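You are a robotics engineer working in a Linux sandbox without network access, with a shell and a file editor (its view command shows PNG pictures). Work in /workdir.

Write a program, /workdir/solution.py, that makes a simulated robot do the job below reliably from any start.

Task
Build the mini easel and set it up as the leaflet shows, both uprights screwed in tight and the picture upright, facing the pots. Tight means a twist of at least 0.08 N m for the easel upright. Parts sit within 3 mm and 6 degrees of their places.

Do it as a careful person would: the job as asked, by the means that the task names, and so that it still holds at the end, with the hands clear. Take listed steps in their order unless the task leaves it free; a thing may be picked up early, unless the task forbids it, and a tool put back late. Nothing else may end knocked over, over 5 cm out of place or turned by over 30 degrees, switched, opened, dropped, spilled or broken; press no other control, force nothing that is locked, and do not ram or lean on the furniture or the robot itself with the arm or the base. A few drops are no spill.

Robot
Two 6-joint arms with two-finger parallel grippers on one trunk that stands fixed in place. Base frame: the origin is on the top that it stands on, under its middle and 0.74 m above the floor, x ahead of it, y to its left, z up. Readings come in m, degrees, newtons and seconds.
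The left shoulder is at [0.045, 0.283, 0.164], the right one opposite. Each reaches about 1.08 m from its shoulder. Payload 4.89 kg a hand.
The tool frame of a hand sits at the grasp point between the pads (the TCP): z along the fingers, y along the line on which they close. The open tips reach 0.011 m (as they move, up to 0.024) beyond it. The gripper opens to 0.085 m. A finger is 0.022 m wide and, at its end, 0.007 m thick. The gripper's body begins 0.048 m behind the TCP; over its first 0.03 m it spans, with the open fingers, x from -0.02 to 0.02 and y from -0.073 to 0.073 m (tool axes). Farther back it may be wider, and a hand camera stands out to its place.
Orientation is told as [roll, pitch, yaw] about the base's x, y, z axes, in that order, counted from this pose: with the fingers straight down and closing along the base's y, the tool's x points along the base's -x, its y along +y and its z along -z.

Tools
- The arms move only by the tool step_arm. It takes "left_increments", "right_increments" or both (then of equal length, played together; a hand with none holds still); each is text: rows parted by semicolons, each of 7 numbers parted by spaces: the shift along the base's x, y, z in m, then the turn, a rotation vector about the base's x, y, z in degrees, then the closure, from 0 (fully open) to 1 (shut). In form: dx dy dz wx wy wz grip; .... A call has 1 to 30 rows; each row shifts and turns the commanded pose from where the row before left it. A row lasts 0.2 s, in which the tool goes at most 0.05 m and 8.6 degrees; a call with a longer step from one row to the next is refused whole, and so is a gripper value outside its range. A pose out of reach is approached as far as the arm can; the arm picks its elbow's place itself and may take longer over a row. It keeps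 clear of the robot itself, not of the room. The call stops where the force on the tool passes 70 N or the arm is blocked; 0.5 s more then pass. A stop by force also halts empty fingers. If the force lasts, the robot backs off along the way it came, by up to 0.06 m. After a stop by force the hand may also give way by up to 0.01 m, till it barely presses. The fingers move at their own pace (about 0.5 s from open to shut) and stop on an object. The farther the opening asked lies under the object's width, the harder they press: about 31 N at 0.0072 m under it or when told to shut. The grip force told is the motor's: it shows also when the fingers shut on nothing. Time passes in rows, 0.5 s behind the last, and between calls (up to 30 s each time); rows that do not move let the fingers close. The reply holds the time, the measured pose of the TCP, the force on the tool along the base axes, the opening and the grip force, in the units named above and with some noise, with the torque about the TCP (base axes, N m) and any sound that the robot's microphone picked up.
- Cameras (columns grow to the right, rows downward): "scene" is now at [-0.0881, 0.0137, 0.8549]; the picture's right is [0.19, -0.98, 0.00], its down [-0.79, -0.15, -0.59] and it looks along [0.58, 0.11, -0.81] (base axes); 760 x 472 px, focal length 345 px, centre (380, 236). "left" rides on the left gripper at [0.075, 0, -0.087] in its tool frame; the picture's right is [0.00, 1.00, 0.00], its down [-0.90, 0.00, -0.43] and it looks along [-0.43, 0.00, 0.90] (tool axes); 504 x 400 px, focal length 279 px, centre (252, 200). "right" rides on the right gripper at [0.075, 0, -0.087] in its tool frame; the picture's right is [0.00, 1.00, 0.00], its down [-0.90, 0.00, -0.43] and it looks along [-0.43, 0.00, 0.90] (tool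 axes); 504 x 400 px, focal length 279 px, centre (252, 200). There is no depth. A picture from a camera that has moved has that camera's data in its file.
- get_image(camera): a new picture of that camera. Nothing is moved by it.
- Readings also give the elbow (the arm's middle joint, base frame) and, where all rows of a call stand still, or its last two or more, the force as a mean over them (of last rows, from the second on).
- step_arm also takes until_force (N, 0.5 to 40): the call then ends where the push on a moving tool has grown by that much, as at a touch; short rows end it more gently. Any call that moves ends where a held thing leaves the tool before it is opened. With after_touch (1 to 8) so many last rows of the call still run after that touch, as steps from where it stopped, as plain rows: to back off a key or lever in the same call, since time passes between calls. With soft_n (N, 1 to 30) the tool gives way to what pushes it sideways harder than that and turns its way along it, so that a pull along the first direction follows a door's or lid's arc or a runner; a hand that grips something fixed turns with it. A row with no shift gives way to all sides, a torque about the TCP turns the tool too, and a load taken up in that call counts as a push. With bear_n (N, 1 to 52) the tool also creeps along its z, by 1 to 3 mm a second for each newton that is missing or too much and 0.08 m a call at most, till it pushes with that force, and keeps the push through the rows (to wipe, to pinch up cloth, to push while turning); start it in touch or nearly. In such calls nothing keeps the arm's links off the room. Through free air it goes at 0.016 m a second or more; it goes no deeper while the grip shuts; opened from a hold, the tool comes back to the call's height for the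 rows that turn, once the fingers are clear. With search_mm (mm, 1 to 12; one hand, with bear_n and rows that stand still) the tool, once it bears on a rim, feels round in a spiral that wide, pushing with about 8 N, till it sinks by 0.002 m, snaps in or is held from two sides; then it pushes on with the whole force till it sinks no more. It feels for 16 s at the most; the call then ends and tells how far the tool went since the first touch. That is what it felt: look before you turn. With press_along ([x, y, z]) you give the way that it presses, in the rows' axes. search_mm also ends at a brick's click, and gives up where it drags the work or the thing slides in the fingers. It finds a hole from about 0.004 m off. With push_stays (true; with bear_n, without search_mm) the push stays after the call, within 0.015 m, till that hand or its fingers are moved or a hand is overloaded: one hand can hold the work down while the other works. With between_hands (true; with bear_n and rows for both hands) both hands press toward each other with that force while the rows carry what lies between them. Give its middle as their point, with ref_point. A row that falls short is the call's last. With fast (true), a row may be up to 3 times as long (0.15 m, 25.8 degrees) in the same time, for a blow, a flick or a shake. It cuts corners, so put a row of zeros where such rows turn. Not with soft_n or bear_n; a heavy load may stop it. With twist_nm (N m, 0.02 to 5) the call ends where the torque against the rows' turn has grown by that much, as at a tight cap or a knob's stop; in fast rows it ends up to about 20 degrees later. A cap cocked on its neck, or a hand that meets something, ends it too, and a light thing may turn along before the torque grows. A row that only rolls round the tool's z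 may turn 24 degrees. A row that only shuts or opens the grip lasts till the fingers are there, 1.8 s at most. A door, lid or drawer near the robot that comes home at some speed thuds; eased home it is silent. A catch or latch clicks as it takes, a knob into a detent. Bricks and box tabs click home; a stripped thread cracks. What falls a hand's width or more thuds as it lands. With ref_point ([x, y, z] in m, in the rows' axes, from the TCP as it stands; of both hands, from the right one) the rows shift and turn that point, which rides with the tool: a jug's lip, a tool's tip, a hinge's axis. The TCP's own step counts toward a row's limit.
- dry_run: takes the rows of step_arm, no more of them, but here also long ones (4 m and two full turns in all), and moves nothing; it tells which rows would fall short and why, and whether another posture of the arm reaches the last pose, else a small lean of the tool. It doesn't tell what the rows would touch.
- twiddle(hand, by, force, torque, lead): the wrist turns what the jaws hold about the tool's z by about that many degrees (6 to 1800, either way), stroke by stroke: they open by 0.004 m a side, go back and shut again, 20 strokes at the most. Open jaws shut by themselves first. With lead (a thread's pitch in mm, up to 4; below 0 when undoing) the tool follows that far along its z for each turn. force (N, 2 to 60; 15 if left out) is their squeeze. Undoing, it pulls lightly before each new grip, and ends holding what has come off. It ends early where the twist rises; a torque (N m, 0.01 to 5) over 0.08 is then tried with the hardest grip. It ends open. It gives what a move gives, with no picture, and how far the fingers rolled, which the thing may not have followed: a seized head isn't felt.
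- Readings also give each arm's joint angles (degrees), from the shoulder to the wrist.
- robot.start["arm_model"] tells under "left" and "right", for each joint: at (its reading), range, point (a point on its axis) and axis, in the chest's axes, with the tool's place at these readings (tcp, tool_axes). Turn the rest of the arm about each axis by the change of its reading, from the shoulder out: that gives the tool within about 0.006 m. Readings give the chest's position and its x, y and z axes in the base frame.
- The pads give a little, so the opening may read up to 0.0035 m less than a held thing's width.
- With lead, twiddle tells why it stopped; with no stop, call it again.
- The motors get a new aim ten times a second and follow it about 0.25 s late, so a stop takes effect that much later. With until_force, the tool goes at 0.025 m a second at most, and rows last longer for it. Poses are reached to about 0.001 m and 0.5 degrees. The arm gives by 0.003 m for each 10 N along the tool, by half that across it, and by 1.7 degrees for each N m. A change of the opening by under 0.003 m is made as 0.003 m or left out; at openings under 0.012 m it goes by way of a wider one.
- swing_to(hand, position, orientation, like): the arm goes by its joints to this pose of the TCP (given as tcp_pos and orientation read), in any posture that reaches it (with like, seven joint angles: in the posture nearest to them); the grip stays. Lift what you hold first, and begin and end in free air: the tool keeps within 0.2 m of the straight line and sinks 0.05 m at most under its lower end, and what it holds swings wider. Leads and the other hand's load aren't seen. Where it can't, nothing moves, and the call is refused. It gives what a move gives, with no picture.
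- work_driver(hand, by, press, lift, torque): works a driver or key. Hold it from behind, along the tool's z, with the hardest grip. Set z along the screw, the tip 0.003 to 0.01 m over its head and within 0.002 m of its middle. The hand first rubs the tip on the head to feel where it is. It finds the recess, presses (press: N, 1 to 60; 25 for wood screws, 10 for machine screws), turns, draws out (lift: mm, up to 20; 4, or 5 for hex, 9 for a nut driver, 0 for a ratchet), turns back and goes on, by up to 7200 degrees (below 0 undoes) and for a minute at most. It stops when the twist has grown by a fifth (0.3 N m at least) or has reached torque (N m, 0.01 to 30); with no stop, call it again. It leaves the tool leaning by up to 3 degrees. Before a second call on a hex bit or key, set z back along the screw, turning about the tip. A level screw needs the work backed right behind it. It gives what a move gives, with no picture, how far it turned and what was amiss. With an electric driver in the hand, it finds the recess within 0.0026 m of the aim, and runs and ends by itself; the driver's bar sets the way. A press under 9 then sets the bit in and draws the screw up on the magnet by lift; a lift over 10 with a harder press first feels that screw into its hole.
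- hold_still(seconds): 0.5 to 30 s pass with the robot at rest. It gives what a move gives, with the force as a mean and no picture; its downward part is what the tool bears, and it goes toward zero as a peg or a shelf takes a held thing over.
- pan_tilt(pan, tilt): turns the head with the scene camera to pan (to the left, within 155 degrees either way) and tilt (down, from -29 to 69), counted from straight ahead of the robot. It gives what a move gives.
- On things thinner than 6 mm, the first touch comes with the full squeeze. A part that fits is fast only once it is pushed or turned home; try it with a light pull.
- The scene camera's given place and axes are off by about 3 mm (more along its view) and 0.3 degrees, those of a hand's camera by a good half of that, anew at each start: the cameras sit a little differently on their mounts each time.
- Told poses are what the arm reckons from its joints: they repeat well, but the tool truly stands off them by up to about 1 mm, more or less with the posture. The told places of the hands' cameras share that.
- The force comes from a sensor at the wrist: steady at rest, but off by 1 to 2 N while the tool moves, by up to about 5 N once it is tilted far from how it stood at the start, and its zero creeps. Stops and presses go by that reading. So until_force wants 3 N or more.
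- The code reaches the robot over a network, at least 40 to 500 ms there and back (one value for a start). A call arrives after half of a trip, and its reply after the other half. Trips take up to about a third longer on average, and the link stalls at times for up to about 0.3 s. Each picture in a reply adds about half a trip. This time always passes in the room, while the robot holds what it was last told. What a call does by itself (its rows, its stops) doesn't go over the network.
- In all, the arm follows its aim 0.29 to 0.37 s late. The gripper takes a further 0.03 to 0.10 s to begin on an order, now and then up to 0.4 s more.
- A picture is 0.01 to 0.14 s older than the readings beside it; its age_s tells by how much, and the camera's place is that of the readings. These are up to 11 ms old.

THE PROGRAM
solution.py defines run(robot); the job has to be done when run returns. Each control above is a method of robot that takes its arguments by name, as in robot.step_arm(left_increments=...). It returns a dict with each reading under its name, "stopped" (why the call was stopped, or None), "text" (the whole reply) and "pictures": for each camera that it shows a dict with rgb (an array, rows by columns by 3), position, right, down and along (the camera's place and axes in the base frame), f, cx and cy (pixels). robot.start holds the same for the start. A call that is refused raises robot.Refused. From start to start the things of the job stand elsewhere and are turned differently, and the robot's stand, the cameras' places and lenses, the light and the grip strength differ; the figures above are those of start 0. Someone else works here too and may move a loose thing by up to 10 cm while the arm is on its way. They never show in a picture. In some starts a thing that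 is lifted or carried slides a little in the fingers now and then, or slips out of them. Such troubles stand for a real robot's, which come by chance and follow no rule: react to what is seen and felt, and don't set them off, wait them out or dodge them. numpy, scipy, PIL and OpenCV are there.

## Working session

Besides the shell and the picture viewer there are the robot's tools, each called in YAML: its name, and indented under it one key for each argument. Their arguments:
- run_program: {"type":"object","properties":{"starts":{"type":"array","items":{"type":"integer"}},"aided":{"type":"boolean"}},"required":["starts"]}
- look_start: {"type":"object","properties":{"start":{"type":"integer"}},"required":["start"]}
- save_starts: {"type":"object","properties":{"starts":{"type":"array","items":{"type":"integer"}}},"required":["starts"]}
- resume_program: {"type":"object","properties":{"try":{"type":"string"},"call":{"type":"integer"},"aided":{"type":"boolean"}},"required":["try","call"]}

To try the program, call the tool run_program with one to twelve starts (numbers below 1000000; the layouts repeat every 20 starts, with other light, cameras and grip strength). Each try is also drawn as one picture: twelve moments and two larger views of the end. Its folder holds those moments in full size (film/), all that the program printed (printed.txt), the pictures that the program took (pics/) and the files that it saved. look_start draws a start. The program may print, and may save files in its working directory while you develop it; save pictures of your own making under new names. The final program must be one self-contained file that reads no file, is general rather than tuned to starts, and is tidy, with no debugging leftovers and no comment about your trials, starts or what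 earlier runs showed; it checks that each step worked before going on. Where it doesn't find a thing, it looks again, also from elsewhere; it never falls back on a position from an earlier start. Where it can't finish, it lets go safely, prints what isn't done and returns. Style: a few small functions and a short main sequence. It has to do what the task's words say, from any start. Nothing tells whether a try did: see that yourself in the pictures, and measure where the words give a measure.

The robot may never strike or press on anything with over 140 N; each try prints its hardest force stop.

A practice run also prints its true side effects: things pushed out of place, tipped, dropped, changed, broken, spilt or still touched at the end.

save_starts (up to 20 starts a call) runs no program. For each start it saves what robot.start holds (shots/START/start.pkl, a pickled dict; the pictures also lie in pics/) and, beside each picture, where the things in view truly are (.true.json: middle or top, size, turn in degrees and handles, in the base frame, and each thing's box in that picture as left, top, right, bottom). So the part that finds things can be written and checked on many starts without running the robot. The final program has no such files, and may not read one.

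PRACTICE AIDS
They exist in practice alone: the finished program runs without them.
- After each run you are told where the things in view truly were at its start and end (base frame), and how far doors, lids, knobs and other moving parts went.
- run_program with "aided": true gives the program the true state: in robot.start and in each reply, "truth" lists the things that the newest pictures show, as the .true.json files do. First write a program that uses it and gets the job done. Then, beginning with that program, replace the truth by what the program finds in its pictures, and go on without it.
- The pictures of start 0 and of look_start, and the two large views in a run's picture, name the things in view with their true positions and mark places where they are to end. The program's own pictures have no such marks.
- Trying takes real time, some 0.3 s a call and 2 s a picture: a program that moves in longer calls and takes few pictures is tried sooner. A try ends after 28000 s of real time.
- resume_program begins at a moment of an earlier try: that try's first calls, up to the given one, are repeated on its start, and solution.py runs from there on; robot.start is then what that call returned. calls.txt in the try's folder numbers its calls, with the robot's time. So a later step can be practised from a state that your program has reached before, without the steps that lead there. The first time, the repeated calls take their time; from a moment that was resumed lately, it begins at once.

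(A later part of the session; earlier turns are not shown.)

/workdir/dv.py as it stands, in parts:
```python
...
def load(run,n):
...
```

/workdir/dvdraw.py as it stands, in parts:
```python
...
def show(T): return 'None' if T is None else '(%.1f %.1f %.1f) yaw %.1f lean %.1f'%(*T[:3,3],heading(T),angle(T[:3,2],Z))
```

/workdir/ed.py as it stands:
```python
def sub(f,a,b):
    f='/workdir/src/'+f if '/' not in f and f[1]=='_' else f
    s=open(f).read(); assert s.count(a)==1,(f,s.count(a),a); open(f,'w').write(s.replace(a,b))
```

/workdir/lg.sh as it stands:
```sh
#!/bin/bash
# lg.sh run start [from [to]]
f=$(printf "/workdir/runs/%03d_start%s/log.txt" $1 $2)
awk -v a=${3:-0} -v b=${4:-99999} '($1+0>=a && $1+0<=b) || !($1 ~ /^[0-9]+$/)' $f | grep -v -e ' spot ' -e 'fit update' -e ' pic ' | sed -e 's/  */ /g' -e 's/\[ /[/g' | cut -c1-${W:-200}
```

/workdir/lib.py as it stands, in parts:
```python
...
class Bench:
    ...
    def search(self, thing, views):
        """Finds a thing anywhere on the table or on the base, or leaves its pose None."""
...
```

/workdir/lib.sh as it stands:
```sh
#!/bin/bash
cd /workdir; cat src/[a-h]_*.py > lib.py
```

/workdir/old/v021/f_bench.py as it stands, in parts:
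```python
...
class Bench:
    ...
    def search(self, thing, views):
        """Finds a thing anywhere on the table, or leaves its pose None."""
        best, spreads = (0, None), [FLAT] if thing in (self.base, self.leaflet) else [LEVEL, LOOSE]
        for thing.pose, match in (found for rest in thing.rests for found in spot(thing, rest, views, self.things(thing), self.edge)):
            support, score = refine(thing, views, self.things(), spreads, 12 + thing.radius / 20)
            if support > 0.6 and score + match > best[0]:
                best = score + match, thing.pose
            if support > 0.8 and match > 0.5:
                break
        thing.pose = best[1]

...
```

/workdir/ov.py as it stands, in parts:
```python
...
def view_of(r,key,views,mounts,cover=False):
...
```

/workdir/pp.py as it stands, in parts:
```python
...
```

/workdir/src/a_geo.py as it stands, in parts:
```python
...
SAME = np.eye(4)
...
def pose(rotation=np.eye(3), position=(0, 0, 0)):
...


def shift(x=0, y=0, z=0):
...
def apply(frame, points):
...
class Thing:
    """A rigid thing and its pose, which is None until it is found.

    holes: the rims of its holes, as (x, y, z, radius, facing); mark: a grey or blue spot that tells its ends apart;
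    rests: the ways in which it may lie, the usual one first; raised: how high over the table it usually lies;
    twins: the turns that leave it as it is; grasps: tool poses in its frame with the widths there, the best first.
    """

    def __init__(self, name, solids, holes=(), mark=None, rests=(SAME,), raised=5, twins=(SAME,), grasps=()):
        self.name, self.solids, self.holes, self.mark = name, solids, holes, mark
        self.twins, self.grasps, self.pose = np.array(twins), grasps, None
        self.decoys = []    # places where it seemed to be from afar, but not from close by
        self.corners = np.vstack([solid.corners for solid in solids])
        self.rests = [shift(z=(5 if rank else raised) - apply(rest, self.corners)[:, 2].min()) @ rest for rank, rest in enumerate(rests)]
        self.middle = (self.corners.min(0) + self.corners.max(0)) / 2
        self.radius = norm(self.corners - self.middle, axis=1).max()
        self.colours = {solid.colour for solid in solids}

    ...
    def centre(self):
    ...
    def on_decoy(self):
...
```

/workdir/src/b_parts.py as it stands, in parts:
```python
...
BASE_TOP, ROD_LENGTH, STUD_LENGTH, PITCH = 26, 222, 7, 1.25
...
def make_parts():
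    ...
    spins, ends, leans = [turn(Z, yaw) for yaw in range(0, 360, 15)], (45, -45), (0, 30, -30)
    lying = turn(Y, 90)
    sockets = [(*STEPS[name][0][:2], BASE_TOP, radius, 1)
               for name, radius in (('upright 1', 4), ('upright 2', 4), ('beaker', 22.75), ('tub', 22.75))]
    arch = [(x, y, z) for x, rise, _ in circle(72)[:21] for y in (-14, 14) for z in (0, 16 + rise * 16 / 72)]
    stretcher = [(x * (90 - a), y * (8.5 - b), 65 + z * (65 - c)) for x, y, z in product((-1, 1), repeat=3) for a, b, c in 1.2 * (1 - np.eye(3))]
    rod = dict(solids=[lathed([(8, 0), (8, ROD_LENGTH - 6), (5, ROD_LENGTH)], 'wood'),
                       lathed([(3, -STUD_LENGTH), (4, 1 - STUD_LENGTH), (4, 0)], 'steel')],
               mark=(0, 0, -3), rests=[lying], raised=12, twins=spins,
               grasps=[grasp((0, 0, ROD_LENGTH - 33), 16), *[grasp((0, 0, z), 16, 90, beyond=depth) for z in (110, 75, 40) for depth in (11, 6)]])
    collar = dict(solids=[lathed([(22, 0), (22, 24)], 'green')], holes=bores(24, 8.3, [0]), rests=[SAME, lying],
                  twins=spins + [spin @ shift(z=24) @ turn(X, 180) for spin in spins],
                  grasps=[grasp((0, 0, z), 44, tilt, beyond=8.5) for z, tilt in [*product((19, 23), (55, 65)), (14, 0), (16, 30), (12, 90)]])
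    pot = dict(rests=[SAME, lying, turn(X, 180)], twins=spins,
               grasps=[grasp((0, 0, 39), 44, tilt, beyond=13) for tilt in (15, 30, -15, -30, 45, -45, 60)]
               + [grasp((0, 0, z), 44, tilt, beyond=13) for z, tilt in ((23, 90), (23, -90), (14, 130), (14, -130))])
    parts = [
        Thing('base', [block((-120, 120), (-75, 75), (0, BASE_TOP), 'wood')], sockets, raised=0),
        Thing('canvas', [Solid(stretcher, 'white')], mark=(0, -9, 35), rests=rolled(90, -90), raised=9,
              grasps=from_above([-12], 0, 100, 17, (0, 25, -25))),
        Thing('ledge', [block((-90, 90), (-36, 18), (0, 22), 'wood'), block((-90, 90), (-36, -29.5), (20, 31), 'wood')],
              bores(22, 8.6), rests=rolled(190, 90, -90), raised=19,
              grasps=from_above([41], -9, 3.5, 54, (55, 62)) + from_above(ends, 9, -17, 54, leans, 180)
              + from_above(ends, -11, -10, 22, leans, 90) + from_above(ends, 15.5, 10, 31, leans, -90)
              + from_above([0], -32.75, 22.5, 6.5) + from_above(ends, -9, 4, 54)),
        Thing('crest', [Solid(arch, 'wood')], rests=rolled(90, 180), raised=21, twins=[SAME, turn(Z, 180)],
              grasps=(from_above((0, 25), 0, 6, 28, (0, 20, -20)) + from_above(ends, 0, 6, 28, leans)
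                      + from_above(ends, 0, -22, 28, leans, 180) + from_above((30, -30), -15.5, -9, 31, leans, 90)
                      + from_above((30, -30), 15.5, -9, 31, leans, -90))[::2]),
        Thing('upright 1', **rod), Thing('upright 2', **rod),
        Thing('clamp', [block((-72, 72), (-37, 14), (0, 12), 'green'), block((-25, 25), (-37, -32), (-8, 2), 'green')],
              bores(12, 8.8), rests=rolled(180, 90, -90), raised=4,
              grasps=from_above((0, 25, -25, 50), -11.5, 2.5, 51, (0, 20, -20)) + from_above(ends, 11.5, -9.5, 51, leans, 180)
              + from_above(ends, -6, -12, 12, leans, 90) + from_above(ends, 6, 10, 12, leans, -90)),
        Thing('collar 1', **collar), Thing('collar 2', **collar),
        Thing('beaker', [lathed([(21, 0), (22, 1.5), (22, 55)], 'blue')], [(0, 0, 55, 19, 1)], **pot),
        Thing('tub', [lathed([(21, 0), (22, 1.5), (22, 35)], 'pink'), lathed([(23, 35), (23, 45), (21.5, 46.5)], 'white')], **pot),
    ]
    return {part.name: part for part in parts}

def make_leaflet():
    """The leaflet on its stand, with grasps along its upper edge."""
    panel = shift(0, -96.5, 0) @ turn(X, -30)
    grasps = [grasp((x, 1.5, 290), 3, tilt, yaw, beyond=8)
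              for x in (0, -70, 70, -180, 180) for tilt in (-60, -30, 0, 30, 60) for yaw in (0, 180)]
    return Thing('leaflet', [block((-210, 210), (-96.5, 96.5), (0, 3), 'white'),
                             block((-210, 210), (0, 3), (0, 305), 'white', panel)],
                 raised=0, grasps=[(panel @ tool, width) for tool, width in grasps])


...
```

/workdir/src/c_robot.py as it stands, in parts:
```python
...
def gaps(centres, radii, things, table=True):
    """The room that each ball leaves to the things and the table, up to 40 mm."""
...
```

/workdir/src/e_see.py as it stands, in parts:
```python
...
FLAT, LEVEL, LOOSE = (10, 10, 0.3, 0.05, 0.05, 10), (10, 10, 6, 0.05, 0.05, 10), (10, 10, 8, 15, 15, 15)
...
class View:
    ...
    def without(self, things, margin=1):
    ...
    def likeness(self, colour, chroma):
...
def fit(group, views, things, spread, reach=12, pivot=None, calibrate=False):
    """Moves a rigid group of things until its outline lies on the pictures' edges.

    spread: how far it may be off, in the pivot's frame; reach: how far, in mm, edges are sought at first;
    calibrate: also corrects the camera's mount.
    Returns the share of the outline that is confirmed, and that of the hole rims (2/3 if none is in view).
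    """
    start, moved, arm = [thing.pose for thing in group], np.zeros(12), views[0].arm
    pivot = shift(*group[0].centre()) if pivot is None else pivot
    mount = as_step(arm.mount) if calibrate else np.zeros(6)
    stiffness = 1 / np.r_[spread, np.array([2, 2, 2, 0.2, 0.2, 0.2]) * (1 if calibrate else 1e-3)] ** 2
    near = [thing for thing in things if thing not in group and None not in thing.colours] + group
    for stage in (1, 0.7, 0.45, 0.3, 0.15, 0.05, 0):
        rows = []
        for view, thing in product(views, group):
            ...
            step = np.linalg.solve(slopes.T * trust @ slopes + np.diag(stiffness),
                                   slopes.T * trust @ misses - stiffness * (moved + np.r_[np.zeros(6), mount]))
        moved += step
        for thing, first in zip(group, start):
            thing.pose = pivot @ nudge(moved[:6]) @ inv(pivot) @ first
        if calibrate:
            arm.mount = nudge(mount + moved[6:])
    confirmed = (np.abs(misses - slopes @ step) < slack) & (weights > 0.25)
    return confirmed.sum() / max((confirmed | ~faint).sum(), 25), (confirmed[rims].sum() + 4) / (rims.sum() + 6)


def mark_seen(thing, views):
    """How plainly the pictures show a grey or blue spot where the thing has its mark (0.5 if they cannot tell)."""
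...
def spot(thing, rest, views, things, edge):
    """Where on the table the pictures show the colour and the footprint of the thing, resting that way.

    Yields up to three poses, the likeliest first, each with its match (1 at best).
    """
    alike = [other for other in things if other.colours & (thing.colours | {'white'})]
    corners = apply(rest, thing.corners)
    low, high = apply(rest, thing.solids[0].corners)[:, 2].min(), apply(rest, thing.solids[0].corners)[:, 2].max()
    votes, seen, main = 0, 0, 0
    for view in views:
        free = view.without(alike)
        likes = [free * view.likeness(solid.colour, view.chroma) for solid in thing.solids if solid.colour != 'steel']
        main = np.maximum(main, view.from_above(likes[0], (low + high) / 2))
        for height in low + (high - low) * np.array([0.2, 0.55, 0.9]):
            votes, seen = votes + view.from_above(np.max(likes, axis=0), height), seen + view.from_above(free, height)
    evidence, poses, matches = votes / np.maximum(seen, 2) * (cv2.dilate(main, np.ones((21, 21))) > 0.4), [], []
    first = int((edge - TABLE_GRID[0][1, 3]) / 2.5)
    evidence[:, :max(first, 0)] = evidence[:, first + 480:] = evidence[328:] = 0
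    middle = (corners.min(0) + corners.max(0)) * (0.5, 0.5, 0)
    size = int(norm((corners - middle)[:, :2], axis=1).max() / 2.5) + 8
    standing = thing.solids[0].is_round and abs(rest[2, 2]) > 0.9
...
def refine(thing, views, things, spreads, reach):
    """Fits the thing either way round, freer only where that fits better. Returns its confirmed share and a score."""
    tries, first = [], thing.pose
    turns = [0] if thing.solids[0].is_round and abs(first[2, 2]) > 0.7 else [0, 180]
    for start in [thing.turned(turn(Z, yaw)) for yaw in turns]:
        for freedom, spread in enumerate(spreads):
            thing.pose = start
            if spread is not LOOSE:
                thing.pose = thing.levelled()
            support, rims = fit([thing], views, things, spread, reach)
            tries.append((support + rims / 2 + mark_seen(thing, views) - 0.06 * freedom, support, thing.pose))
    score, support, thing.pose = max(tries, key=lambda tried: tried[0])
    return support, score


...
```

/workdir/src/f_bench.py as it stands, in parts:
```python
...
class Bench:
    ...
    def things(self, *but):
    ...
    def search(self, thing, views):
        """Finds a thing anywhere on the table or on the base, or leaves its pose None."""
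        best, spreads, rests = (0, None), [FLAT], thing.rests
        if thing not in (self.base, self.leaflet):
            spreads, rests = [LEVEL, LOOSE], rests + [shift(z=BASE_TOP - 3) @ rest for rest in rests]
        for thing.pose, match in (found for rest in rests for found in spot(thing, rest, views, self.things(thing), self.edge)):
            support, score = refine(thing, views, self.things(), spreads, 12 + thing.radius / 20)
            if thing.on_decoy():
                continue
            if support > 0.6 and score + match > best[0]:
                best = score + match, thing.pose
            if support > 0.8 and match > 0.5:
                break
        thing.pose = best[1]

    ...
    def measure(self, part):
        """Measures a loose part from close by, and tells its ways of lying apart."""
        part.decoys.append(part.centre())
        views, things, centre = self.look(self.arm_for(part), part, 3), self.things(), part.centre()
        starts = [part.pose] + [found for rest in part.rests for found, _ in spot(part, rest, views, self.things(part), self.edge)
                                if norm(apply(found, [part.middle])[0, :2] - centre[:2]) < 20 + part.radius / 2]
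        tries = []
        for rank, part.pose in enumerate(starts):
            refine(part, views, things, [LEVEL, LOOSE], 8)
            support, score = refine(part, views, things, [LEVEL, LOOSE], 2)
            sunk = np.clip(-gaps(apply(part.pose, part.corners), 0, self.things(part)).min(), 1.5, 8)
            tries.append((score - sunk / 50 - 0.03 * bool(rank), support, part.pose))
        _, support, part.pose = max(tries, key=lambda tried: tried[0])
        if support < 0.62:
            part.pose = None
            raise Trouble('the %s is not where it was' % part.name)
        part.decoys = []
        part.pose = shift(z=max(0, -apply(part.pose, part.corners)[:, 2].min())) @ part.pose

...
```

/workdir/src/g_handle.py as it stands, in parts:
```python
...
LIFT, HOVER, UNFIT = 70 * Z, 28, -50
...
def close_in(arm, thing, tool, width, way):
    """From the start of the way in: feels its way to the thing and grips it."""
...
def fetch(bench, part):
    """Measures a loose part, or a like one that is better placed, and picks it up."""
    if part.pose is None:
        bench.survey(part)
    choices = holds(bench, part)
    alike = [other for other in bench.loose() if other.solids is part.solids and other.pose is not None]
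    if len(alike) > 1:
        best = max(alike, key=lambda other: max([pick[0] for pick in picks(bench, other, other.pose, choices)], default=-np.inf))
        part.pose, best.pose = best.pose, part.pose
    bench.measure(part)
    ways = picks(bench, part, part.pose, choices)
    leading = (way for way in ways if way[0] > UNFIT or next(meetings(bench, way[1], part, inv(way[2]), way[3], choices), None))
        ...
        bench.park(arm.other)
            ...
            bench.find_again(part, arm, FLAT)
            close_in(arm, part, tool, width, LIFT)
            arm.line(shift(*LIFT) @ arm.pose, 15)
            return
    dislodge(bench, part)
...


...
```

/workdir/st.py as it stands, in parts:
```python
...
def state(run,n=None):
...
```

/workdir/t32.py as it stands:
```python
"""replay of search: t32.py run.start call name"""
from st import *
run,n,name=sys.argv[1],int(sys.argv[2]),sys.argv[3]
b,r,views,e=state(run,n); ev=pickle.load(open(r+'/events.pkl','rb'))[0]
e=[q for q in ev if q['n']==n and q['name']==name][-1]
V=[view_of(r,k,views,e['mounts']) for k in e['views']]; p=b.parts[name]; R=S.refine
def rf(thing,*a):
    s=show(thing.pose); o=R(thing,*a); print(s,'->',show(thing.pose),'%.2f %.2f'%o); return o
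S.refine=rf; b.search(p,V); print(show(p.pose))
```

```bash
cd /workdir; W=170 ./lg.sh 27 53 405 409 | grep -v refine; python3 ov.py 27.53:434:crest 27.53:413 2>&1 | tail -2; python3 pp.py 27.53 410 430 432 434
```

```text
405 1123.6 step l _dropping<line<fetch 7 [526.3 322.8 121.5] [0.3 -0.2 3.9] F [-1. -0.9 -0.7] op 28.2 
406 1127.3 step l _dropping<<genexpr> 14 [414.9 154.9 277.8] [-0.1 -0.2 -54.4] F [-0.5 -0.9 -0.9] op 28.2 
406 1127.3 DROPPING crest (414.4 154.5 248.1) y-54.4 l0.3
407 1128.4 step l _dropping<<genexpr> 1 [414.9 154.8 277.7] [-0.1 -0.2 -54.4] F [-0.6 -1.1 -0.2] op 58.2 heard: thud
408 1129.7 step l _dropping<<genexpr> 1 [414.9 154.8 277.7] [-0.1 -0.2 -54.4] F [-0.5 -0.9 0. ] op 0.0 
408 1129.7 TROUBLE the crest slipped out of the fingers
409 1132.4 step l _dropping<<genexpr><park 10 [541. 330.1 378.4] [0. 12.2 0. ] F [-1. -1.9 0.4] op 0.0 
                                        ~~~~~~~~~~^^^
IndexError: list index out of range
```

View /workdir/view/a.png

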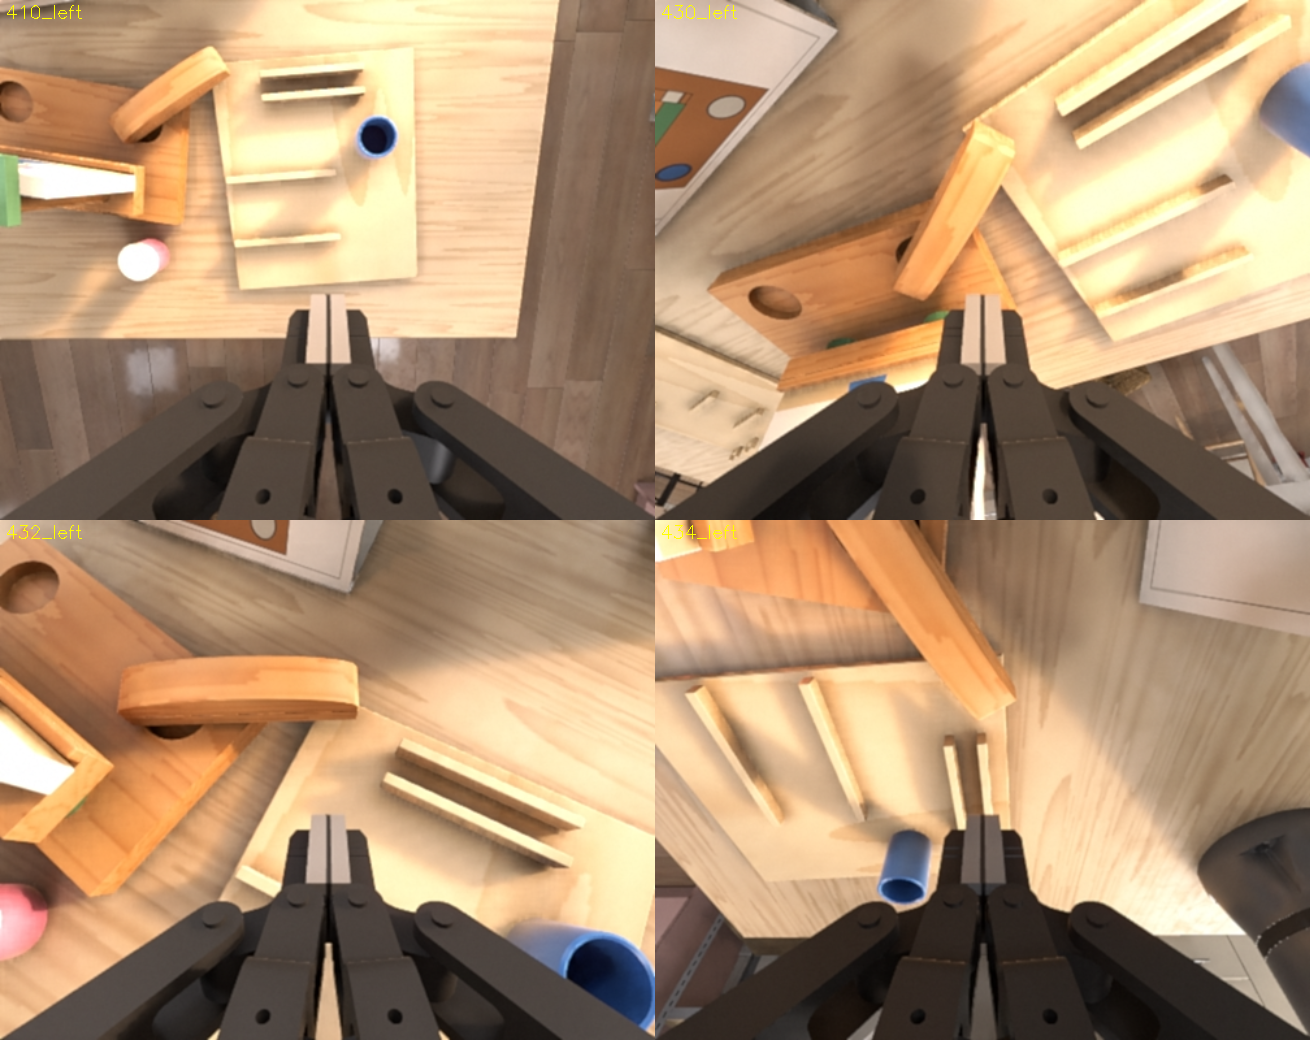

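```bash
cd /workdir; python3 - <<'EOF'
from ed import sub
sub('e_see.py',"""        free = view.without(alike)
        likes = [free * view.likeness(solid.colour, view.chroma) for solid in thing.solids if solid.colour != 'steel']
""","""        free = view.without([other for other in alike if other.name != 'base'])
        weight = (free + view.without(alike)) / 2       # the base's wood counts half, for a part may lie on it
        likes = [weight * view.likeness(solid.colour, view.chroma) for solid in thing.solids if solid.colour != 'steel']
""")
EOF
./lib.sh; W=120 ./lg.sh 27 53 409 434 | grep 'refine crest' | cut -d' ' -f1 | uniq -c; python3 t32.py 27.53 412 crest; python3 tm.py 27.53 crest | tail -4
```

```text
      1 423
      4 427
      2 434
27.53 434 crest (401.9 152.7 25.5) yaw 121.6 lean 0.0 | was 0.45 | 1.34/0.50@180 1.77/0.94@0 1.41/0.57@90 1.22/0.44@165 2.8s
27.53 468 crest the crest is not where it was | was 0.21 | 1.08/0.25@90 1.5s
27.53 486 crest the crest is not where it was | was 0.44 | 1.28/0.45@180 1.5s
27.53 512 crest (401.9 152.6 25.2) yaw 121.9 lean 0.0 | was 0.47 | 1.32/0.49@180 1.75/0.92@0 1.26/0.42@90 1.16/0.33@180 2.9sTraceback (most recent call last):
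  File "/workdir/t32.py", line 5, in <module>
    e=[q for q in ev if q['n']==n and q['name']==name][-1]
      ~~~~~~~~~~~~~~~~~~~~~~~~~~~~~~~~~~~~~~~~~~~~~~~~^^^^
IndexError: list index out of range
```

```bash
cd /workdir; cat > t32.py <<'EOF'
"""replay of search: t32.py run.start call name"""
from st import *
run,n,name=sys.argv[1],int(sys.argv[2]),sys.argv[3]
b,r,views,e=state(run,n); ev=pickle.load(open(r+'/events.pkl','rb'))[0]
V=[view_of(r,k,views,e['mounts']) for k in e['views']]; p=b.parts[name]; R=S.refine; print(e['views'])
def rf(thing,*a):
    s=show(thing.pose); o=R(thing,*a); print(s,'->',show(thing.pose),'%.2f %.2f'%o); return o
S.refine=rf; b.search(p,V); print(show(p.pose) if p.pose is not None else None)
EOF
python3 t32.py 27.53 412 crest; python3 t32.py 27.53 423 crest
```

```text
['410_left', '411_right', '412_scene']
(417.5 150.0 21.0) yaw 136.2 lean 0.0 -> (414.5 147.8 21.2) yaw 136.8 lean 0.0 0.44 1.28
(442.5 -70.0 21.0) yaw 175.1 lean 0.0 -> (441.8 -71.9 20.6) yaw 176.7 lean 0.0 0.91 1.74
(443.6 -54.1 19.0) yaw 4.9 lean 90.0 -> (445.7 -49.7 20.2) yaw 4.0 lean 90.0 0.96 1.79
(401.0 154.2 19.0) yaw 145.9 lean 90.0 -> (418.0 175.7 19.4) yaw -33.2 lean 90.0 0.49 1.32
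(442.5 -70.0 37.0) yaw 175.1 lean 180.0 -> (441.4 -72.0 37.4) yaw 172.6 lean 180.0 0.94 1.77
(417.5 160.0 37.0) yaw 145.9 lean 180.0 -> (418.1 157.7 37.4) yaw 145.6 lean 180.0 0.50 1.33
(402.5 150.0 44.0) yaw 116.8 lean 0.0 -> (406.4 157.3 41.3) yaw 122.1 lean 0.0 0.86 1.69
(388.9 146.6 42.0) yaw 121.6 lean 90.0 -> (414.1 162.6 40.3) yaw -56.3 lean 90.0 0.85 1.68
(445.0 -56.5 42.0) yaw 0.0 lean 90.0 -> (445.2 -60.4 40.4) yaw 1.7 lean 90.0 0.76 1.60
(365.7 190.3 42.0) yaw 116.8 lean 90.0 -> (363.9 187.7 41.4) yaw 120.1 lean 90.0 0.44 1.27
(402.5 150.0 60.0) yaw 116.8 lean 180.0 -> (401.2 154.0 58.6) yaw 120.1 lean 180.0 0.85 1.69
(442.5 -72.5 60.0) yaw 175.1 lean 180.0 -> (442.5 -76.6 55.3) yaw 174.4 lean 171.5 0.88 1.66
(382.5 192.5 60.0) yaw 116.8 lean 180.0 -> (379.7 190.0 58.8) yaw 121.3 lean 180.0 0.58 1.41
(445.7 -49.7 20.2) yaw 4.0 lean 90.0
['412_scene', '414_left', '415_scene', '418_right', '419_scene', '422_left', '423_scene']
(417.5 152.5 21.0) yaw 136.2 lean 0.0 -> (405.0 148.1 26.2) yaw 122.3 lean 0.0 0.83 1.67
(435.0 -70.0 21.0) yaw 170.3 lean 0.0 -> (438.0 -70.5 19.2) yaw 171.0 lean 0.0 0.87 1.70
(396.0 161.7 19.0) yaw 145.9 lean 90.0 -> (416.0 182.9 18.6) yaw -41.7 lean 90.0 0.48 1.31
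(437.3 -83.3 19.0) yaw 170.3 lean 90.0 -> (435.5 -83.3 16.6) yaw 169.5 lean 90.0 0.95 1.78
(415.0 165.0 37.0) yaw 141.1 lean 180.0 -> (414.4 159.7 37.4) yaw 135.6 lean 180.0 0.54 1.37
(437.5 -70.0 37.0) yaw 170.3 lean 180.0 -> (438.3 -67.0 32.8) yaw 170.7 lean 173.4 0.96 1.73
(405.0 147.5 44.0) yaw 126.5 lean 0.0 -> (406.6 148.8 39.3) yaw 122.7 lean 0.0 0.73 1.57
(392.1 148.0 42.0) yaw 126.5 lean 90.0 -> (415.3 159.8 37.5) yaw -57.3 lean 86.4 0.79 1.56
(429.8 -83.3 42.0) yaw 170.3 lean 90.0 -> (431.7 -83.9 42.2) yaw 171.0 lean 90.0 0.68 1.52
(362.1 190.5 42.0) yaw 126.5 lean 90.0 -> (389.2 206.7 39.4) yaw -62.4 lean 90.0 0.52 1.35
(415.0 150.0 60.0) yaw 131.4 lean 180.0 -> (404.9 148.7 58.6) yaw 122.0 lean 180.0 0.90 1.73
(432.5 -70.0 60.0) yaw 170.3 lean 180.0 -> (429.0 -69.3 59.5) yaw 171.1 lean 180.0 0.69 1.52
(377.5 192.5 60.0) yaw 126.5 lean 180.0 -> (378.8 191.0 59.5) yaw 121.6 lean 180.0 0.68 1.51
(435.5 -83.3 16.6) yaw 169.5 lean 90.0
```

```bash
cd /workdir; python3 - <<'EOF'
from ed import sub
sub('a_geo.py',"rests: the ways in which it may lie, the usual one first; raised: how high over the table it usually lies;",
 "rests and levels: the ways in which it may lie and the heights over the table, the usual ones first;")
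sub('a_geo.py',"rests=(SAME,), raised=5,","rests=(SAME,), levels=(5, 26),")
sub('a_geo.py',"[shift(z=(5 if rank else raised) - apply(rest, self.corners)[:, 2].min()) @ rest for rank, rest in enumerate(rests)]",
 "[shift(z=level - apply(rest, self.corners)[:, 2].min()) @ rest for level in levels for rest in rests]")
sub('b_parts.py',"raised=12","levels=(11, 26)")
sub('b_parts.py',"sockets, raised=0","sockets, levels=[0]")
sub('b_parts.py',"raised=9","levels=(7, 26)")
sub('b_parts.py',"raised=19","levels=(21, 4)")
sub('b_parts.py',"raised=21","levels=(23, 4)")
sub('b_parts.py'," raised=4,","")
sub('b_parts.py',"raised=0, grasps","levels=[0], grasps")
sub('f_bench.py',"""        best, spreads, rests = (0, None), [FLAT], thing.rests
        if thing not in (self.base, self.leaflet):
            spreads, rests = [LEVEL, LOOSE], rests + [shift(z=BASE_TOP - 3) @ rest for rest in rests]
        for thing.pose, match in (found for rest in rests for found in spot(thing, rest, views, self.things(thing), self.edge)):
            support, score = refine(thing, views, self.things(), spreads, 12 + thing.radius / 20)
            if thing.on_decoy():
""","""        best, spreads = (0, None), [FLAT] if thing in (self.base, self.leaflet) else [LEVEL, LOOSE]
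        for thing.pose, match in (found for rest in thing.rests for found in spot(thing, rest, views, self.things(thing), self.edge)):
            support, score = refine(thing, views, self.things(), spreads, 12 + thing.radius / 20)
            if thing.on_decoy() or gaps(apply(thing.pose, thing.skin), 0, {self.base} & {*self.things(thing)}, table=False).min() < -8:
""")
EOF
./lib.sh;  python3 t32.py 27.53 412 crest; python3 t32.py 27.53 423 crest | tail -1; grep -h cpu runs/02[37]*/printed.txt | tr '\n' ';'
```

```text
['410_left', '411_right', '412_scene']
(400.0 152.5 23.0) yaw 116.8 lean 0.0 -> (400.8 152.6 23.6) yaw 121.9 lean 0.0 0.97 1.80
(442.5 -70.0 23.0) yaw 175.1 lean 0.0 -> (441.8 -72.2 22.7) yaw 174.9 lean 0.0 0.92 1.75
(386.4 146.6 37.0) yaw 121.6 lean 90.0 -> (412.9 162.4 37.0) yaw -56.3 lean 90.0 0.87 1.70
(445.0 -56.5 37.0) yaw 0.0 lean 90.0 -> (444.9 -57.5 35.5) yaw 1.9 lean 88.4 0.91 1.68
(400.0 152.5 55.0) yaw 116.8 lean 180.0 -> (400.0 153.1 54.8) yaw 120.0 lean 180.0 0.88 1.71
(442.5 -70.0 55.0) yaw 175.1 lean 180.0 -> (442.7 -74.6 51.9) yaw 174.2 lean 172.0 0.88 1.66
(442.5 -70.0 4.0) yaw 175.1 lean 0.0 -> (440.0 -71.6 5.4) yaw 171.1 lean 0.0 1.00 1.83
(417.5 160.0 4.0) yaw 145.9 lean 0.0 -> (416.5 156.3 4.4) yaw 145.6 lean 0.0 0.46 1.29
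(442.5 -56.5 18.0) yaw 0.0 lean 90.0 -> (437.8 -85.7 19.7) yaw 171.2 lean 90.0 1.00 1.83
(399.7 156.0 18.0) yaw 150.8 lean 90.0 -> (417.2 176.8 18.2) yaw -30.4 lean 90.0 0.40 1.23
(442.5 -70.0 36.0) yaw 175.1 lean 180.0 -> (441.3 -71.7 36.7) yaw 172.6 lean 180.0 0.94 1.77
(417.5 160.0 36.0) yaw 145.9 lean 180.0 -> (418.0 157.4 36.4) yaw 145.6 lean 180.0 0.47 1.31
(400.8 152.6 23.6) yaw 121.9 lean 0.0
(405.0 148.2 26.8) yaw 122.2 lean 0.0
calls 66 time 54.6 cpu 248;calls 393 time 1156.0 cpu 108;calls 361 time 1091.7 cpu 98;calls 348 time 1093.3 cpu 210;calls 344 time 981.6 cpu 93;calls 361 time 976.4 cpu 93;calls 402 time 1084.3 cpu 103;calls 330 time 1022.6 cpu 87;calls 376 time 1119.8 cpu 114;calls 367 time 1038.4 cpu 91;calls 359 time 1014.2 cpu 92;calls 354 time 1018.0 cpu 96;calls 424 time 1177.3 cpu 137;calls 493 time 1419.5 cpu 263;calls 408 time 1172.3 cpu 179;calls 513 time 1331.8 cpu 272;calls 498 time 1418.8 cpu 174;calls 431 time 1238.1 cpu 169;calls 614 time 1764.2 cpu 362;calls 638 time 2023.0 cpu 352;calls 210 time 576.8 cpu 65;calls 511 time 1466.8 cpu 150;
```

```bash
cd /workdir; python3 - <<'EOF'
from ed import sub
sub('f_bench.py',"""        part.decoys.append(part.centre())
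""","")
sub('f_bench.py',"""        part.decoys = []
        part.pose = shift(z=max""","""        part.pose = shift(z=max""")
sub('g_handle.py',"""    bench.measure(part)
""","""    part.decoys.append(part.centre())
    bench.measure(part)
""")
sub('g_handle.py',"""            close_in(arm, part, tool, width, LIFT)
""","""            close_in(arm, part, tool, width, LIFT)
            part.decoys = []
""")
sub('a_geo.py',"# places where it seemed to be from afar, but not from close by","# the places where it seemed to be, but could not be taken")
sub('e_see.py',"""    Returns the share of the outline that is confirmed, and that of the hole rims (2/3 if none is in view).
""","""    Returns the share of the outline that is confirmed, and a score that also minds faint edges and hole rims.
""")
sub('e_see.py',"""    return confirmed.sum() / max((confirmed | ~faint).sum(), 25), (confirmed[rims].sum() + 4) / (rims.sum() + 6)
""","""    support = confirmed.sum() / max((confirmed | ~faint).sum(), 25)
    return support, (support + min(support, confirmed.mean()) + (confirmed[rims].sum() + 4) / (rims.sum() + 6)) / 2
""")
sub('e_see.py',"""            support, rims = fit([thing], views, things, spread, reach)
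            tries.append((support + rims / 2 + mark_seen""","""            support, score = fit([thing], views, things, spread, reach)
            tries.append((score + mark_seen""")
EOF
./lib.sh;  python3 t32.py 27.53 412 crest; python3 tm.py 27.53 crest | tail -4
```

```text
['410_left', '411_right', '412_scene']
(400.0 152.5 23.0) yaw 116.8 lean 0.0 -> (400.8 152.6 23.6) yaw 121.9 lean 0.0 0.97 1.74
(442.5 -70.0 23.0) yaw 175.1 lean 0.0 -> (441.8 -72.2 22.7) yaw 174.9 lean 0.0 0.92 1.51
(386.4 146.6 37.0) yaw 121.6 lean 90.0 -> (412.9 162.4 37.0) yaw -56.3 lean 90.0 0.87 1.64
(445.0 -56.5 37.0) yaw 0.0 lean 90.0 -> (443.5 -88.4 36.5) yaw 177.2 lean 90.0 0.84 1.51
(400.0 152.5 55.0) yaw 116.8 lean 180.0 -> (400.0 153.1 54.8) yaw 120.0 lean 180.0 0.88 1.58
(442.5 -70.0 55.0) yaw 175.1 lean 180.0 -> (444.4 -72.8 55.5) yaw 172.1 lean 180.0 0.81 1.49
(442.5 -70.0 4.0) yaw 175.1 lean 0.0 -> (440.0 -71.6 5.4) yaw 171.1 lean 0.0 1.00 1.70
(417.5 160.0 4.0) yaw 145.9 lean 0.0 -> (416.5 156.3 4.4) yaw 145.6 lean 0.0 0.46 1.23
(442.5 -56.5 18.0) yaw 0.0 lean 90.0 -> (437.8 -85.7 19.7) yaw 171.2 lean 90.0 1.00 1.66
(399.7 156.0 18.0) yaw 150.8 lean 90.0 -> (417.2 176.8 18.2) yaw -30.4 lean 90.0 0.40 1.19
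(442.5 -70.0 36.0) yaw 175.1 lean 180.0 -> (441.3 -71.7 36.7) yaw 172.6 lean 180.0 0.94 1.59
(417.5 160.0 36.0) yaw 145.9 lean 180.0 -> (418.0 157.4 36.4) yaw 145.6 lean 180.0 0.47 1.25
(400.8 152.6 23.6) yaw 121.9 lean 0.0
27.53 434 crest (401.9 152.7 25.5) yaw 121.6 lean 0.0 | was 0.45 | 1.30/0.50@180 1.73/0.94@0 1.36/0.58@90 1.21/0.47@98 1.49/0.72@180 1.73/0.94@0 1.17/0.44@165 5.3s
27.53 468 crest (401.8 153.0 26.0) yaw 121.8 lean 0.0 | was 0.21 | 1.04/0.25@90 1.72/0.93@0 1.44/0.69@180 3.8s
27.53 486 crest (380.6 158.6 38.3) yaw 121.3 lean 83.7 | was 0.44 | 1.25/0.45@180 1.35/0.65@84 2.9s
27.53 512 crest (401.9 152.6 25.2) yaw 121.9 lean 0.0 | was 0.47 | 1.29/0.49@180 1.72/0.92@0 1.43/0.66@90 1.16/0.35@90 1.50/0.73@180 1.70/0.92@0 1.19/0.47@95 1.12/0.39@167 6.1s
```

```bash
cd /workdir; grep -n canvas runs/027_start52/log.txt | grep -e refine | awk -F: '$1>700' | head -20 | cut -c1-190; python3 pp.py 27.52 273 275 278 280 2>&1 | tail -1
```

```text
705:303  899.6   refine canvas ['301_left', '302_right', '303_scene'] 0.42 1.19 (714.8 -557.9 8.8) y91.3 l5.1 mark 0.50 err [ 372.  -904.8   48.6]
707:303  899.6   refine canvas ['301_left', '302_right', '303_scene'] 0.31 1.14 (707.7 -513.8 8.8) y90.0 l0.0 mark 0.50 err [ 369.7 -863.8   48.8]
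709:303  899.6   refine canvas ['301_left', '302_right', '303_scene'] 0.27 1.12 (320.3 277.6 8.4) y40.1 l1.8 mark 0.58 err [-17.9 -74.4  48.4]
711:303  899.6   refine canvas ['301_left', '302_right', '303_scene'] 0.99 1.76 (273.3 341.7 20.0) y97.0 l89.3 mark 0.50 err [-0.2 -0.2 -4.2]
727:309  911.9   refine canvas ['305_left', '307_left', '309_left'] 0.98 1.76 (273.9 341.1 25.8) y97.4 l90.0 mark 0.50 err [ 0.3 -0.6  0.8]
728:309  911.9   refine canvas ['305_left', '307_left', '309_left'] 0.98 1.76 (273.9 341.1 25.8) y97.4 l90.0 mark 0.50 err [ 0.3 -0.6  0.8]
729:309  911.9   refine canvas ['305_left', '307_left', '309_left'] 0.20 1.54 (359.3 356.4 2.2) y98.3 l0.0 mark 1.00 err [21.3  6.4 42.2]
730:309  911.9   refine canvas ['305_left', '307_left', '309_left'] 0.23 1.56 (359.2 358.4 0.1) y98.3 l0.0 mark 1.00 err [21.2  8.4 40.1]
731:309  911.9   refine canvas ['305_left', '307_left', '309_left'] 0.24 1.21 (285.3 339.1 4.9) y-81.5 l4.9 mark 0.69 err [-55.3  -6.   44.6]
732:309  911.9   refine canvas ['305_left', '307_left', '309_left'] 0.24 1.21 (285.3 339.1 4.9) y-81.7 l6.1 mark 0.69 err [-55.6  -4.6  44.5]
733:309  911.9   refine canvas ['305_left', '307_left', '309_left'] 0.08 1.00 (352.8 299.9 8.5) y29.1 l0.0 mark 0.58 err [ 14.8 -50.1  48.5]
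734:309  911.9   refine canvas ['305_left', '307_left', '309_left'] 0.07 0.98 (354.2 300.0 7.8) y28.9 l0.0 mark 0.58 err [ 16.2 -50.   47.8]
735:309  911.9   refine canvas ['305_left', '307_left', '309_left'] 0.32 1.16 (249.6 334.5 13.4) y98.0 l90.0 mark 0.50 err [-24.1  -6.4 -11.6]
736:309  911.9   refine canvas ['305_left', '307_left', '309_left'] 0.32 1.16 (249.6 334.5 13.4) y98.0 l90.0 mark 0.50 err [-24.1  -6.4 -11.6]
737:309  911.9   refine canvas ['305_left', '307_left', '309_left'] 0.10 0.93 (291.1 234.8 13.4) y152.9 l90.0 mark 0.50 err [-17.3 -57.3 -11.6]
738:309  911.9   refine canvas ['305_left', '307_left', '309_left'] 0.08 0.91 (290.6 234.8 13.2) y152.5 l90.0 mark 0.50 err [-17.4 -57.6 -11.8]
739:309  911.9   refine canvas ['305_left', '307_left', '309_left'] 0.16 1.00 (282.0 333.8 13.7) y102.9 l90.0 mark 0.50 err [  7.3  -1.7 -11.3]
740:309  911.9   refine canvas ['305_left', '307_left', '309_left'] 0.98 1.76 (273.9 341.1 25.8) y97.4 l90.0 mark 0.50 err [ 0.3 -0.6  0.8]
741:309  911.9   refine canvas ['305_left', '307_left', '309_left'] 0.32 1.59 (378.3 352.6 13.4) y98.0 l90.0 mark 0.93 err [-24.1  -6.4 -11.6]
742:309  911.9   refine canvas ['305_left', '307_left', '309_left'] 0.32 1.59 (378.3 352.7 13.4) y98.0 l90.0 mark 0.93 err [-24.1  -6.4 -11.6]
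IndexError: list index out of range
```

```bash
cd /workdir; python3 - <<'EOF'
from ed import sub
sub('e_see.py',"tries.append((score + mark_seen(thing, views)","tries.append((score + support * mark_seen(thing, views)")
EOF
./lib.sh; W=150 ./lg.sh 27 52 272 304 | grep -v -e refine | head -30;  python3 pp.py 27.52 301 305 307 309 2>&1 | tail -1
```

```text
272 820.2 step l _dropping<<genexpr><park 15 [540.9 330. 378.7] [0.2 11.9 0.1] F [-0.5 -1.4 0.5] op 0.0 
276 830.1 step l _dropping<<genexpr> 10 [449.3 188.5 134.1] [-0.3 40.2 -30. ] F [-0.7 -3.5 0.5] op 0.0 
278 833.1 step l _dropping<<genexpr> 11 [314.8 252.8 189.2] [0.1 -15.2 0. ] F [0.3 1.1 -0.4] op 0.0 
280 836.6 step l _dropping<<genexpr> 13 [401.7 365.4 133.5] [-0.2 40. 59.9] F [0.3 -2.4 1. ] op 0.0 
282 847.2 step l _dropping<<genexpr><dislodge 23 [343. 134.1 102.5] [0.3 0. -90. ] F [0.7 -0.1 -0.2] op 0.0 
283 851.3 step l _dropping<line<dislodge<fetch 17 {'until_force': 7} [343. 134.2 32.2] [-0.3 0.1 -89.9] F [0. 0. 0.6] op 0.0 
284 855.0 step l _dropping<line<dislodge<fetch 15 {'until_force': 10} [343. 196.7 32. ] [0.2 -0.1 -89.9] F [-0.5 -0.6 -0.1] op 0.0 
285 857.1 step l _dropping<line<dislodge<fetch 7 [342.8 190.9 101.8] [0.2 -0.1 -89.9] F [0.5 -0.6 -0.1] op 0.0 
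285 857.1 TROUBLE no grasp of the canvas has room
286 860.8 step l _dropping<<genexpr><park 15 [540.7 329.5 378.5] [0. 12.1 -0.1] F [-0.3 -1.3 0.6] op 0.0 
290 870.6 step l _dropping<<genexpr> 9 [464.1 298.7 138.7] [-0.3 40. -0.2] F [-0.2 -3.7 0.4] op 0.0 
292 873.4 step l _dropping<<genexpr> 10 [312.3 298.6 194. ] [-0.1 -15. 0. ] F [0.1 0.2 -0.4] op 0.0 
294 877.6 step l _dropping<<genexpr> 17 [334.1 428.1 138.7] [0.4 39.8 90.4] F [0.5 -1.3 0.8] op 0.0 
296 886.2 step l _dropping<<genexpr><dislodge 9 [338.8 183.2 101.9] [0. 0.2 89.7] F [0.1 0.2 -0.2] op 0.0 
297 890.1 step l _dropping<line<dislodge<fetch 16 {'until_force': 7} [337.4 183.5 32.2] [0. -0.2 90.2] F [0.1 0.1 0.3] op 0.0 
298 893.8 step l _dropping<line<dislodge<fetch 15 {'until_force': 10} [337.4 245.4 32. ] [0.1 0.4 89.7] F [0.4 -0.9 -0.2] op 0.0 
299 895.9 step l _dropping<line<dislodge<fetch 7 [337.2 240.2 102.2] [0.1 0.4 89.7] F [0.8 0.2 -0.4] op 0.0 
299 895.9 TROUBLE no grasp of the canvas has room
300 899.6 step l _dropping<<genexpr><park 15 [541.6 329.7 379. ] [-0.2 11.8 0. ] F [-0.1 -1. -0.3] op 0.0 
304 904.8 step l _dropping<<genexpr> 9 [465.8 349.8 139.1] [0. 40. 0.2] F [-0.3 -3.5 1. ] op 0.0 
```

View /workdir/view/a.png

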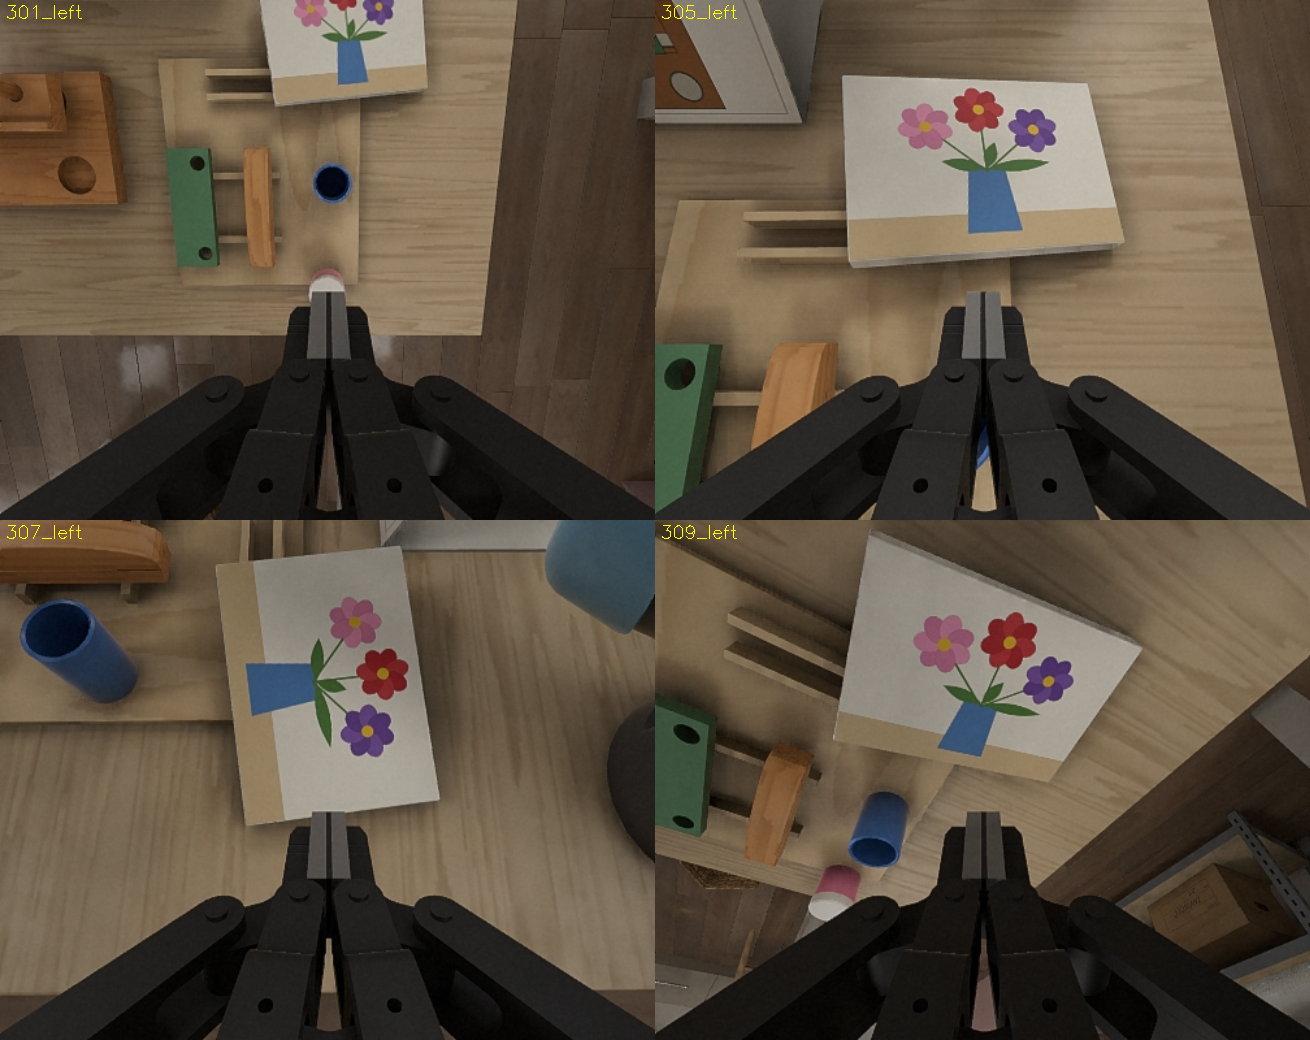

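```bash
cd /workdir; cat > t33.py <<'EOF'
from st import *
run='27.52'
for n in (281,295,309,323):
    b,r,views,e=state(run,n); V=[view_of(r,k,views,e['mounts']) for k in e['views']]; p=b.parts['canvas']
    b.look=lambda *a:V; p.pose=views[e['views'][-1]]['poses']['canvas']; b.measure(p)
    print(n,e['views'],fit([p],V,b.things(),LOOSE,3)); print(apply(p.pose,[(x,y,z) for x in (-90,90) for y in (-8.5,) for z in (0,130)]).round(0).tolist(), p.pose[:3,1])
print([ (t.name,show(t.pose)) for t in b.things()])
EOF
python3 t33.py; grep -l posy runs/027_start52/pics/*.true.json | tail -1 | xargs python3 -c "
import json,sys
print([t for t in json.load(open(sys.argv[1]))['things'] if 'posy' in t['name']])"
```

```text
281 ['277_left', '279_left', '281_left'] (np.float64(0.9648760330578512), np.float64(1.2982093663911844))
[[423.0, 180.0, 55.0], [300.0, 150.0, 26.0], [382.0, 355.0, 46.0], [259.0, 325.0, 18.0]] [ 0.22  0.   -0.97]
295 ['291_left', '293_left', '295_left'] (np.float64(0.9659318637274549), np.float64(1.2982992651970606))
[[416.0, 224.0, 53.0], [292.0, 198.0, 25.0], [381.0, 400.0, 45.0], [256.0, 374.0, 17.0]] [ 0.22  0.   -0.98]
309 ['305_left', '307_left', '309_left'] (np.float64(0.9821782178217822), np.float64(1.3155115511551154))
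[[285.0, 252.0, 34.0], [414.0, 268.0, 34.0], [263.0, 427.0, 1.0], [392.0, 444.0, 1.0]] [-0.02  0.19  0.98]
323 ['319_left', '321_left', '323_left'] (np.float64(0.9500998003992016), np.float64(1.2834331337325349))
[[411.0, 315.0, 31.0], [281.0, 305.0, 31.0], [398.0, 494.0, 17.0], [268.0, 484.0, 17.0]] [ 0.01 -0.08 -1.  ]
[('leaflet', '(193.8 -1.4 1.4) yaw 90.1 lean 0.3'), ('base', '(451.3 -51.0 -0.0) yaw 90.2 lean 0.1'), ('canvas', '(404.3 403.5 15.7) yaw 94.1 lean 90.0'), ('ledge', '(406.3 -51.3 50.0) yaw 90.2 lean 0.1'), ('crest', '(531.3 246.2 19.8) yaw 0.5 lean 0.0'), ('upright 1', '(406.6 -106.2 25.9) yaw 90.2 lean 0.1'), ('upright 2', '(406.1 3.8 26.0) yaw 90.2 lean 0.1'), ('clamp', '(532.2 173.9 19.8) yaw 0.5 lean 0.0'), ('collar 1', '(406.6 -106.2 25.9) yaw 90.2 lean 0.1'), ('collar 2', '(406.1 3.8 26.0) yaw 90.2 lean 0.1'), ('beaker', '(500.2 334.5 5.5) yaw 1.5 lean 0.0'), ('tub', '(636.6 329.2 4.1) yaw 0.9 lean 0.0'), ('post', '(0.0 0.0 0.0) yaw 0.0 lean 0.0'), ('pillar', '(0.0 -647.5 0.0) yaw 0.0 lean 0.0'), ('bar', '(0.0 -647.5 0.0) yaw 0.0 lean 0.0'), ('board', '(515.0 -334.7 0.0) yaw 180.0 lean 0.0'), ('board', '(387.7 247.9 0.0) yaw 90.6 lean 0.0')]grep: runs/027_start52/pics/*.true.json: No such file or directory
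Traceback (most recent call last):
  File "<string>", line 3, in <module>
    print([t for t in json.load(open(sys.argv[1]))['things'] if 'posy' in t['name']])
                                     ~~~~~~~~^^^
IndexError: list index out of range
```

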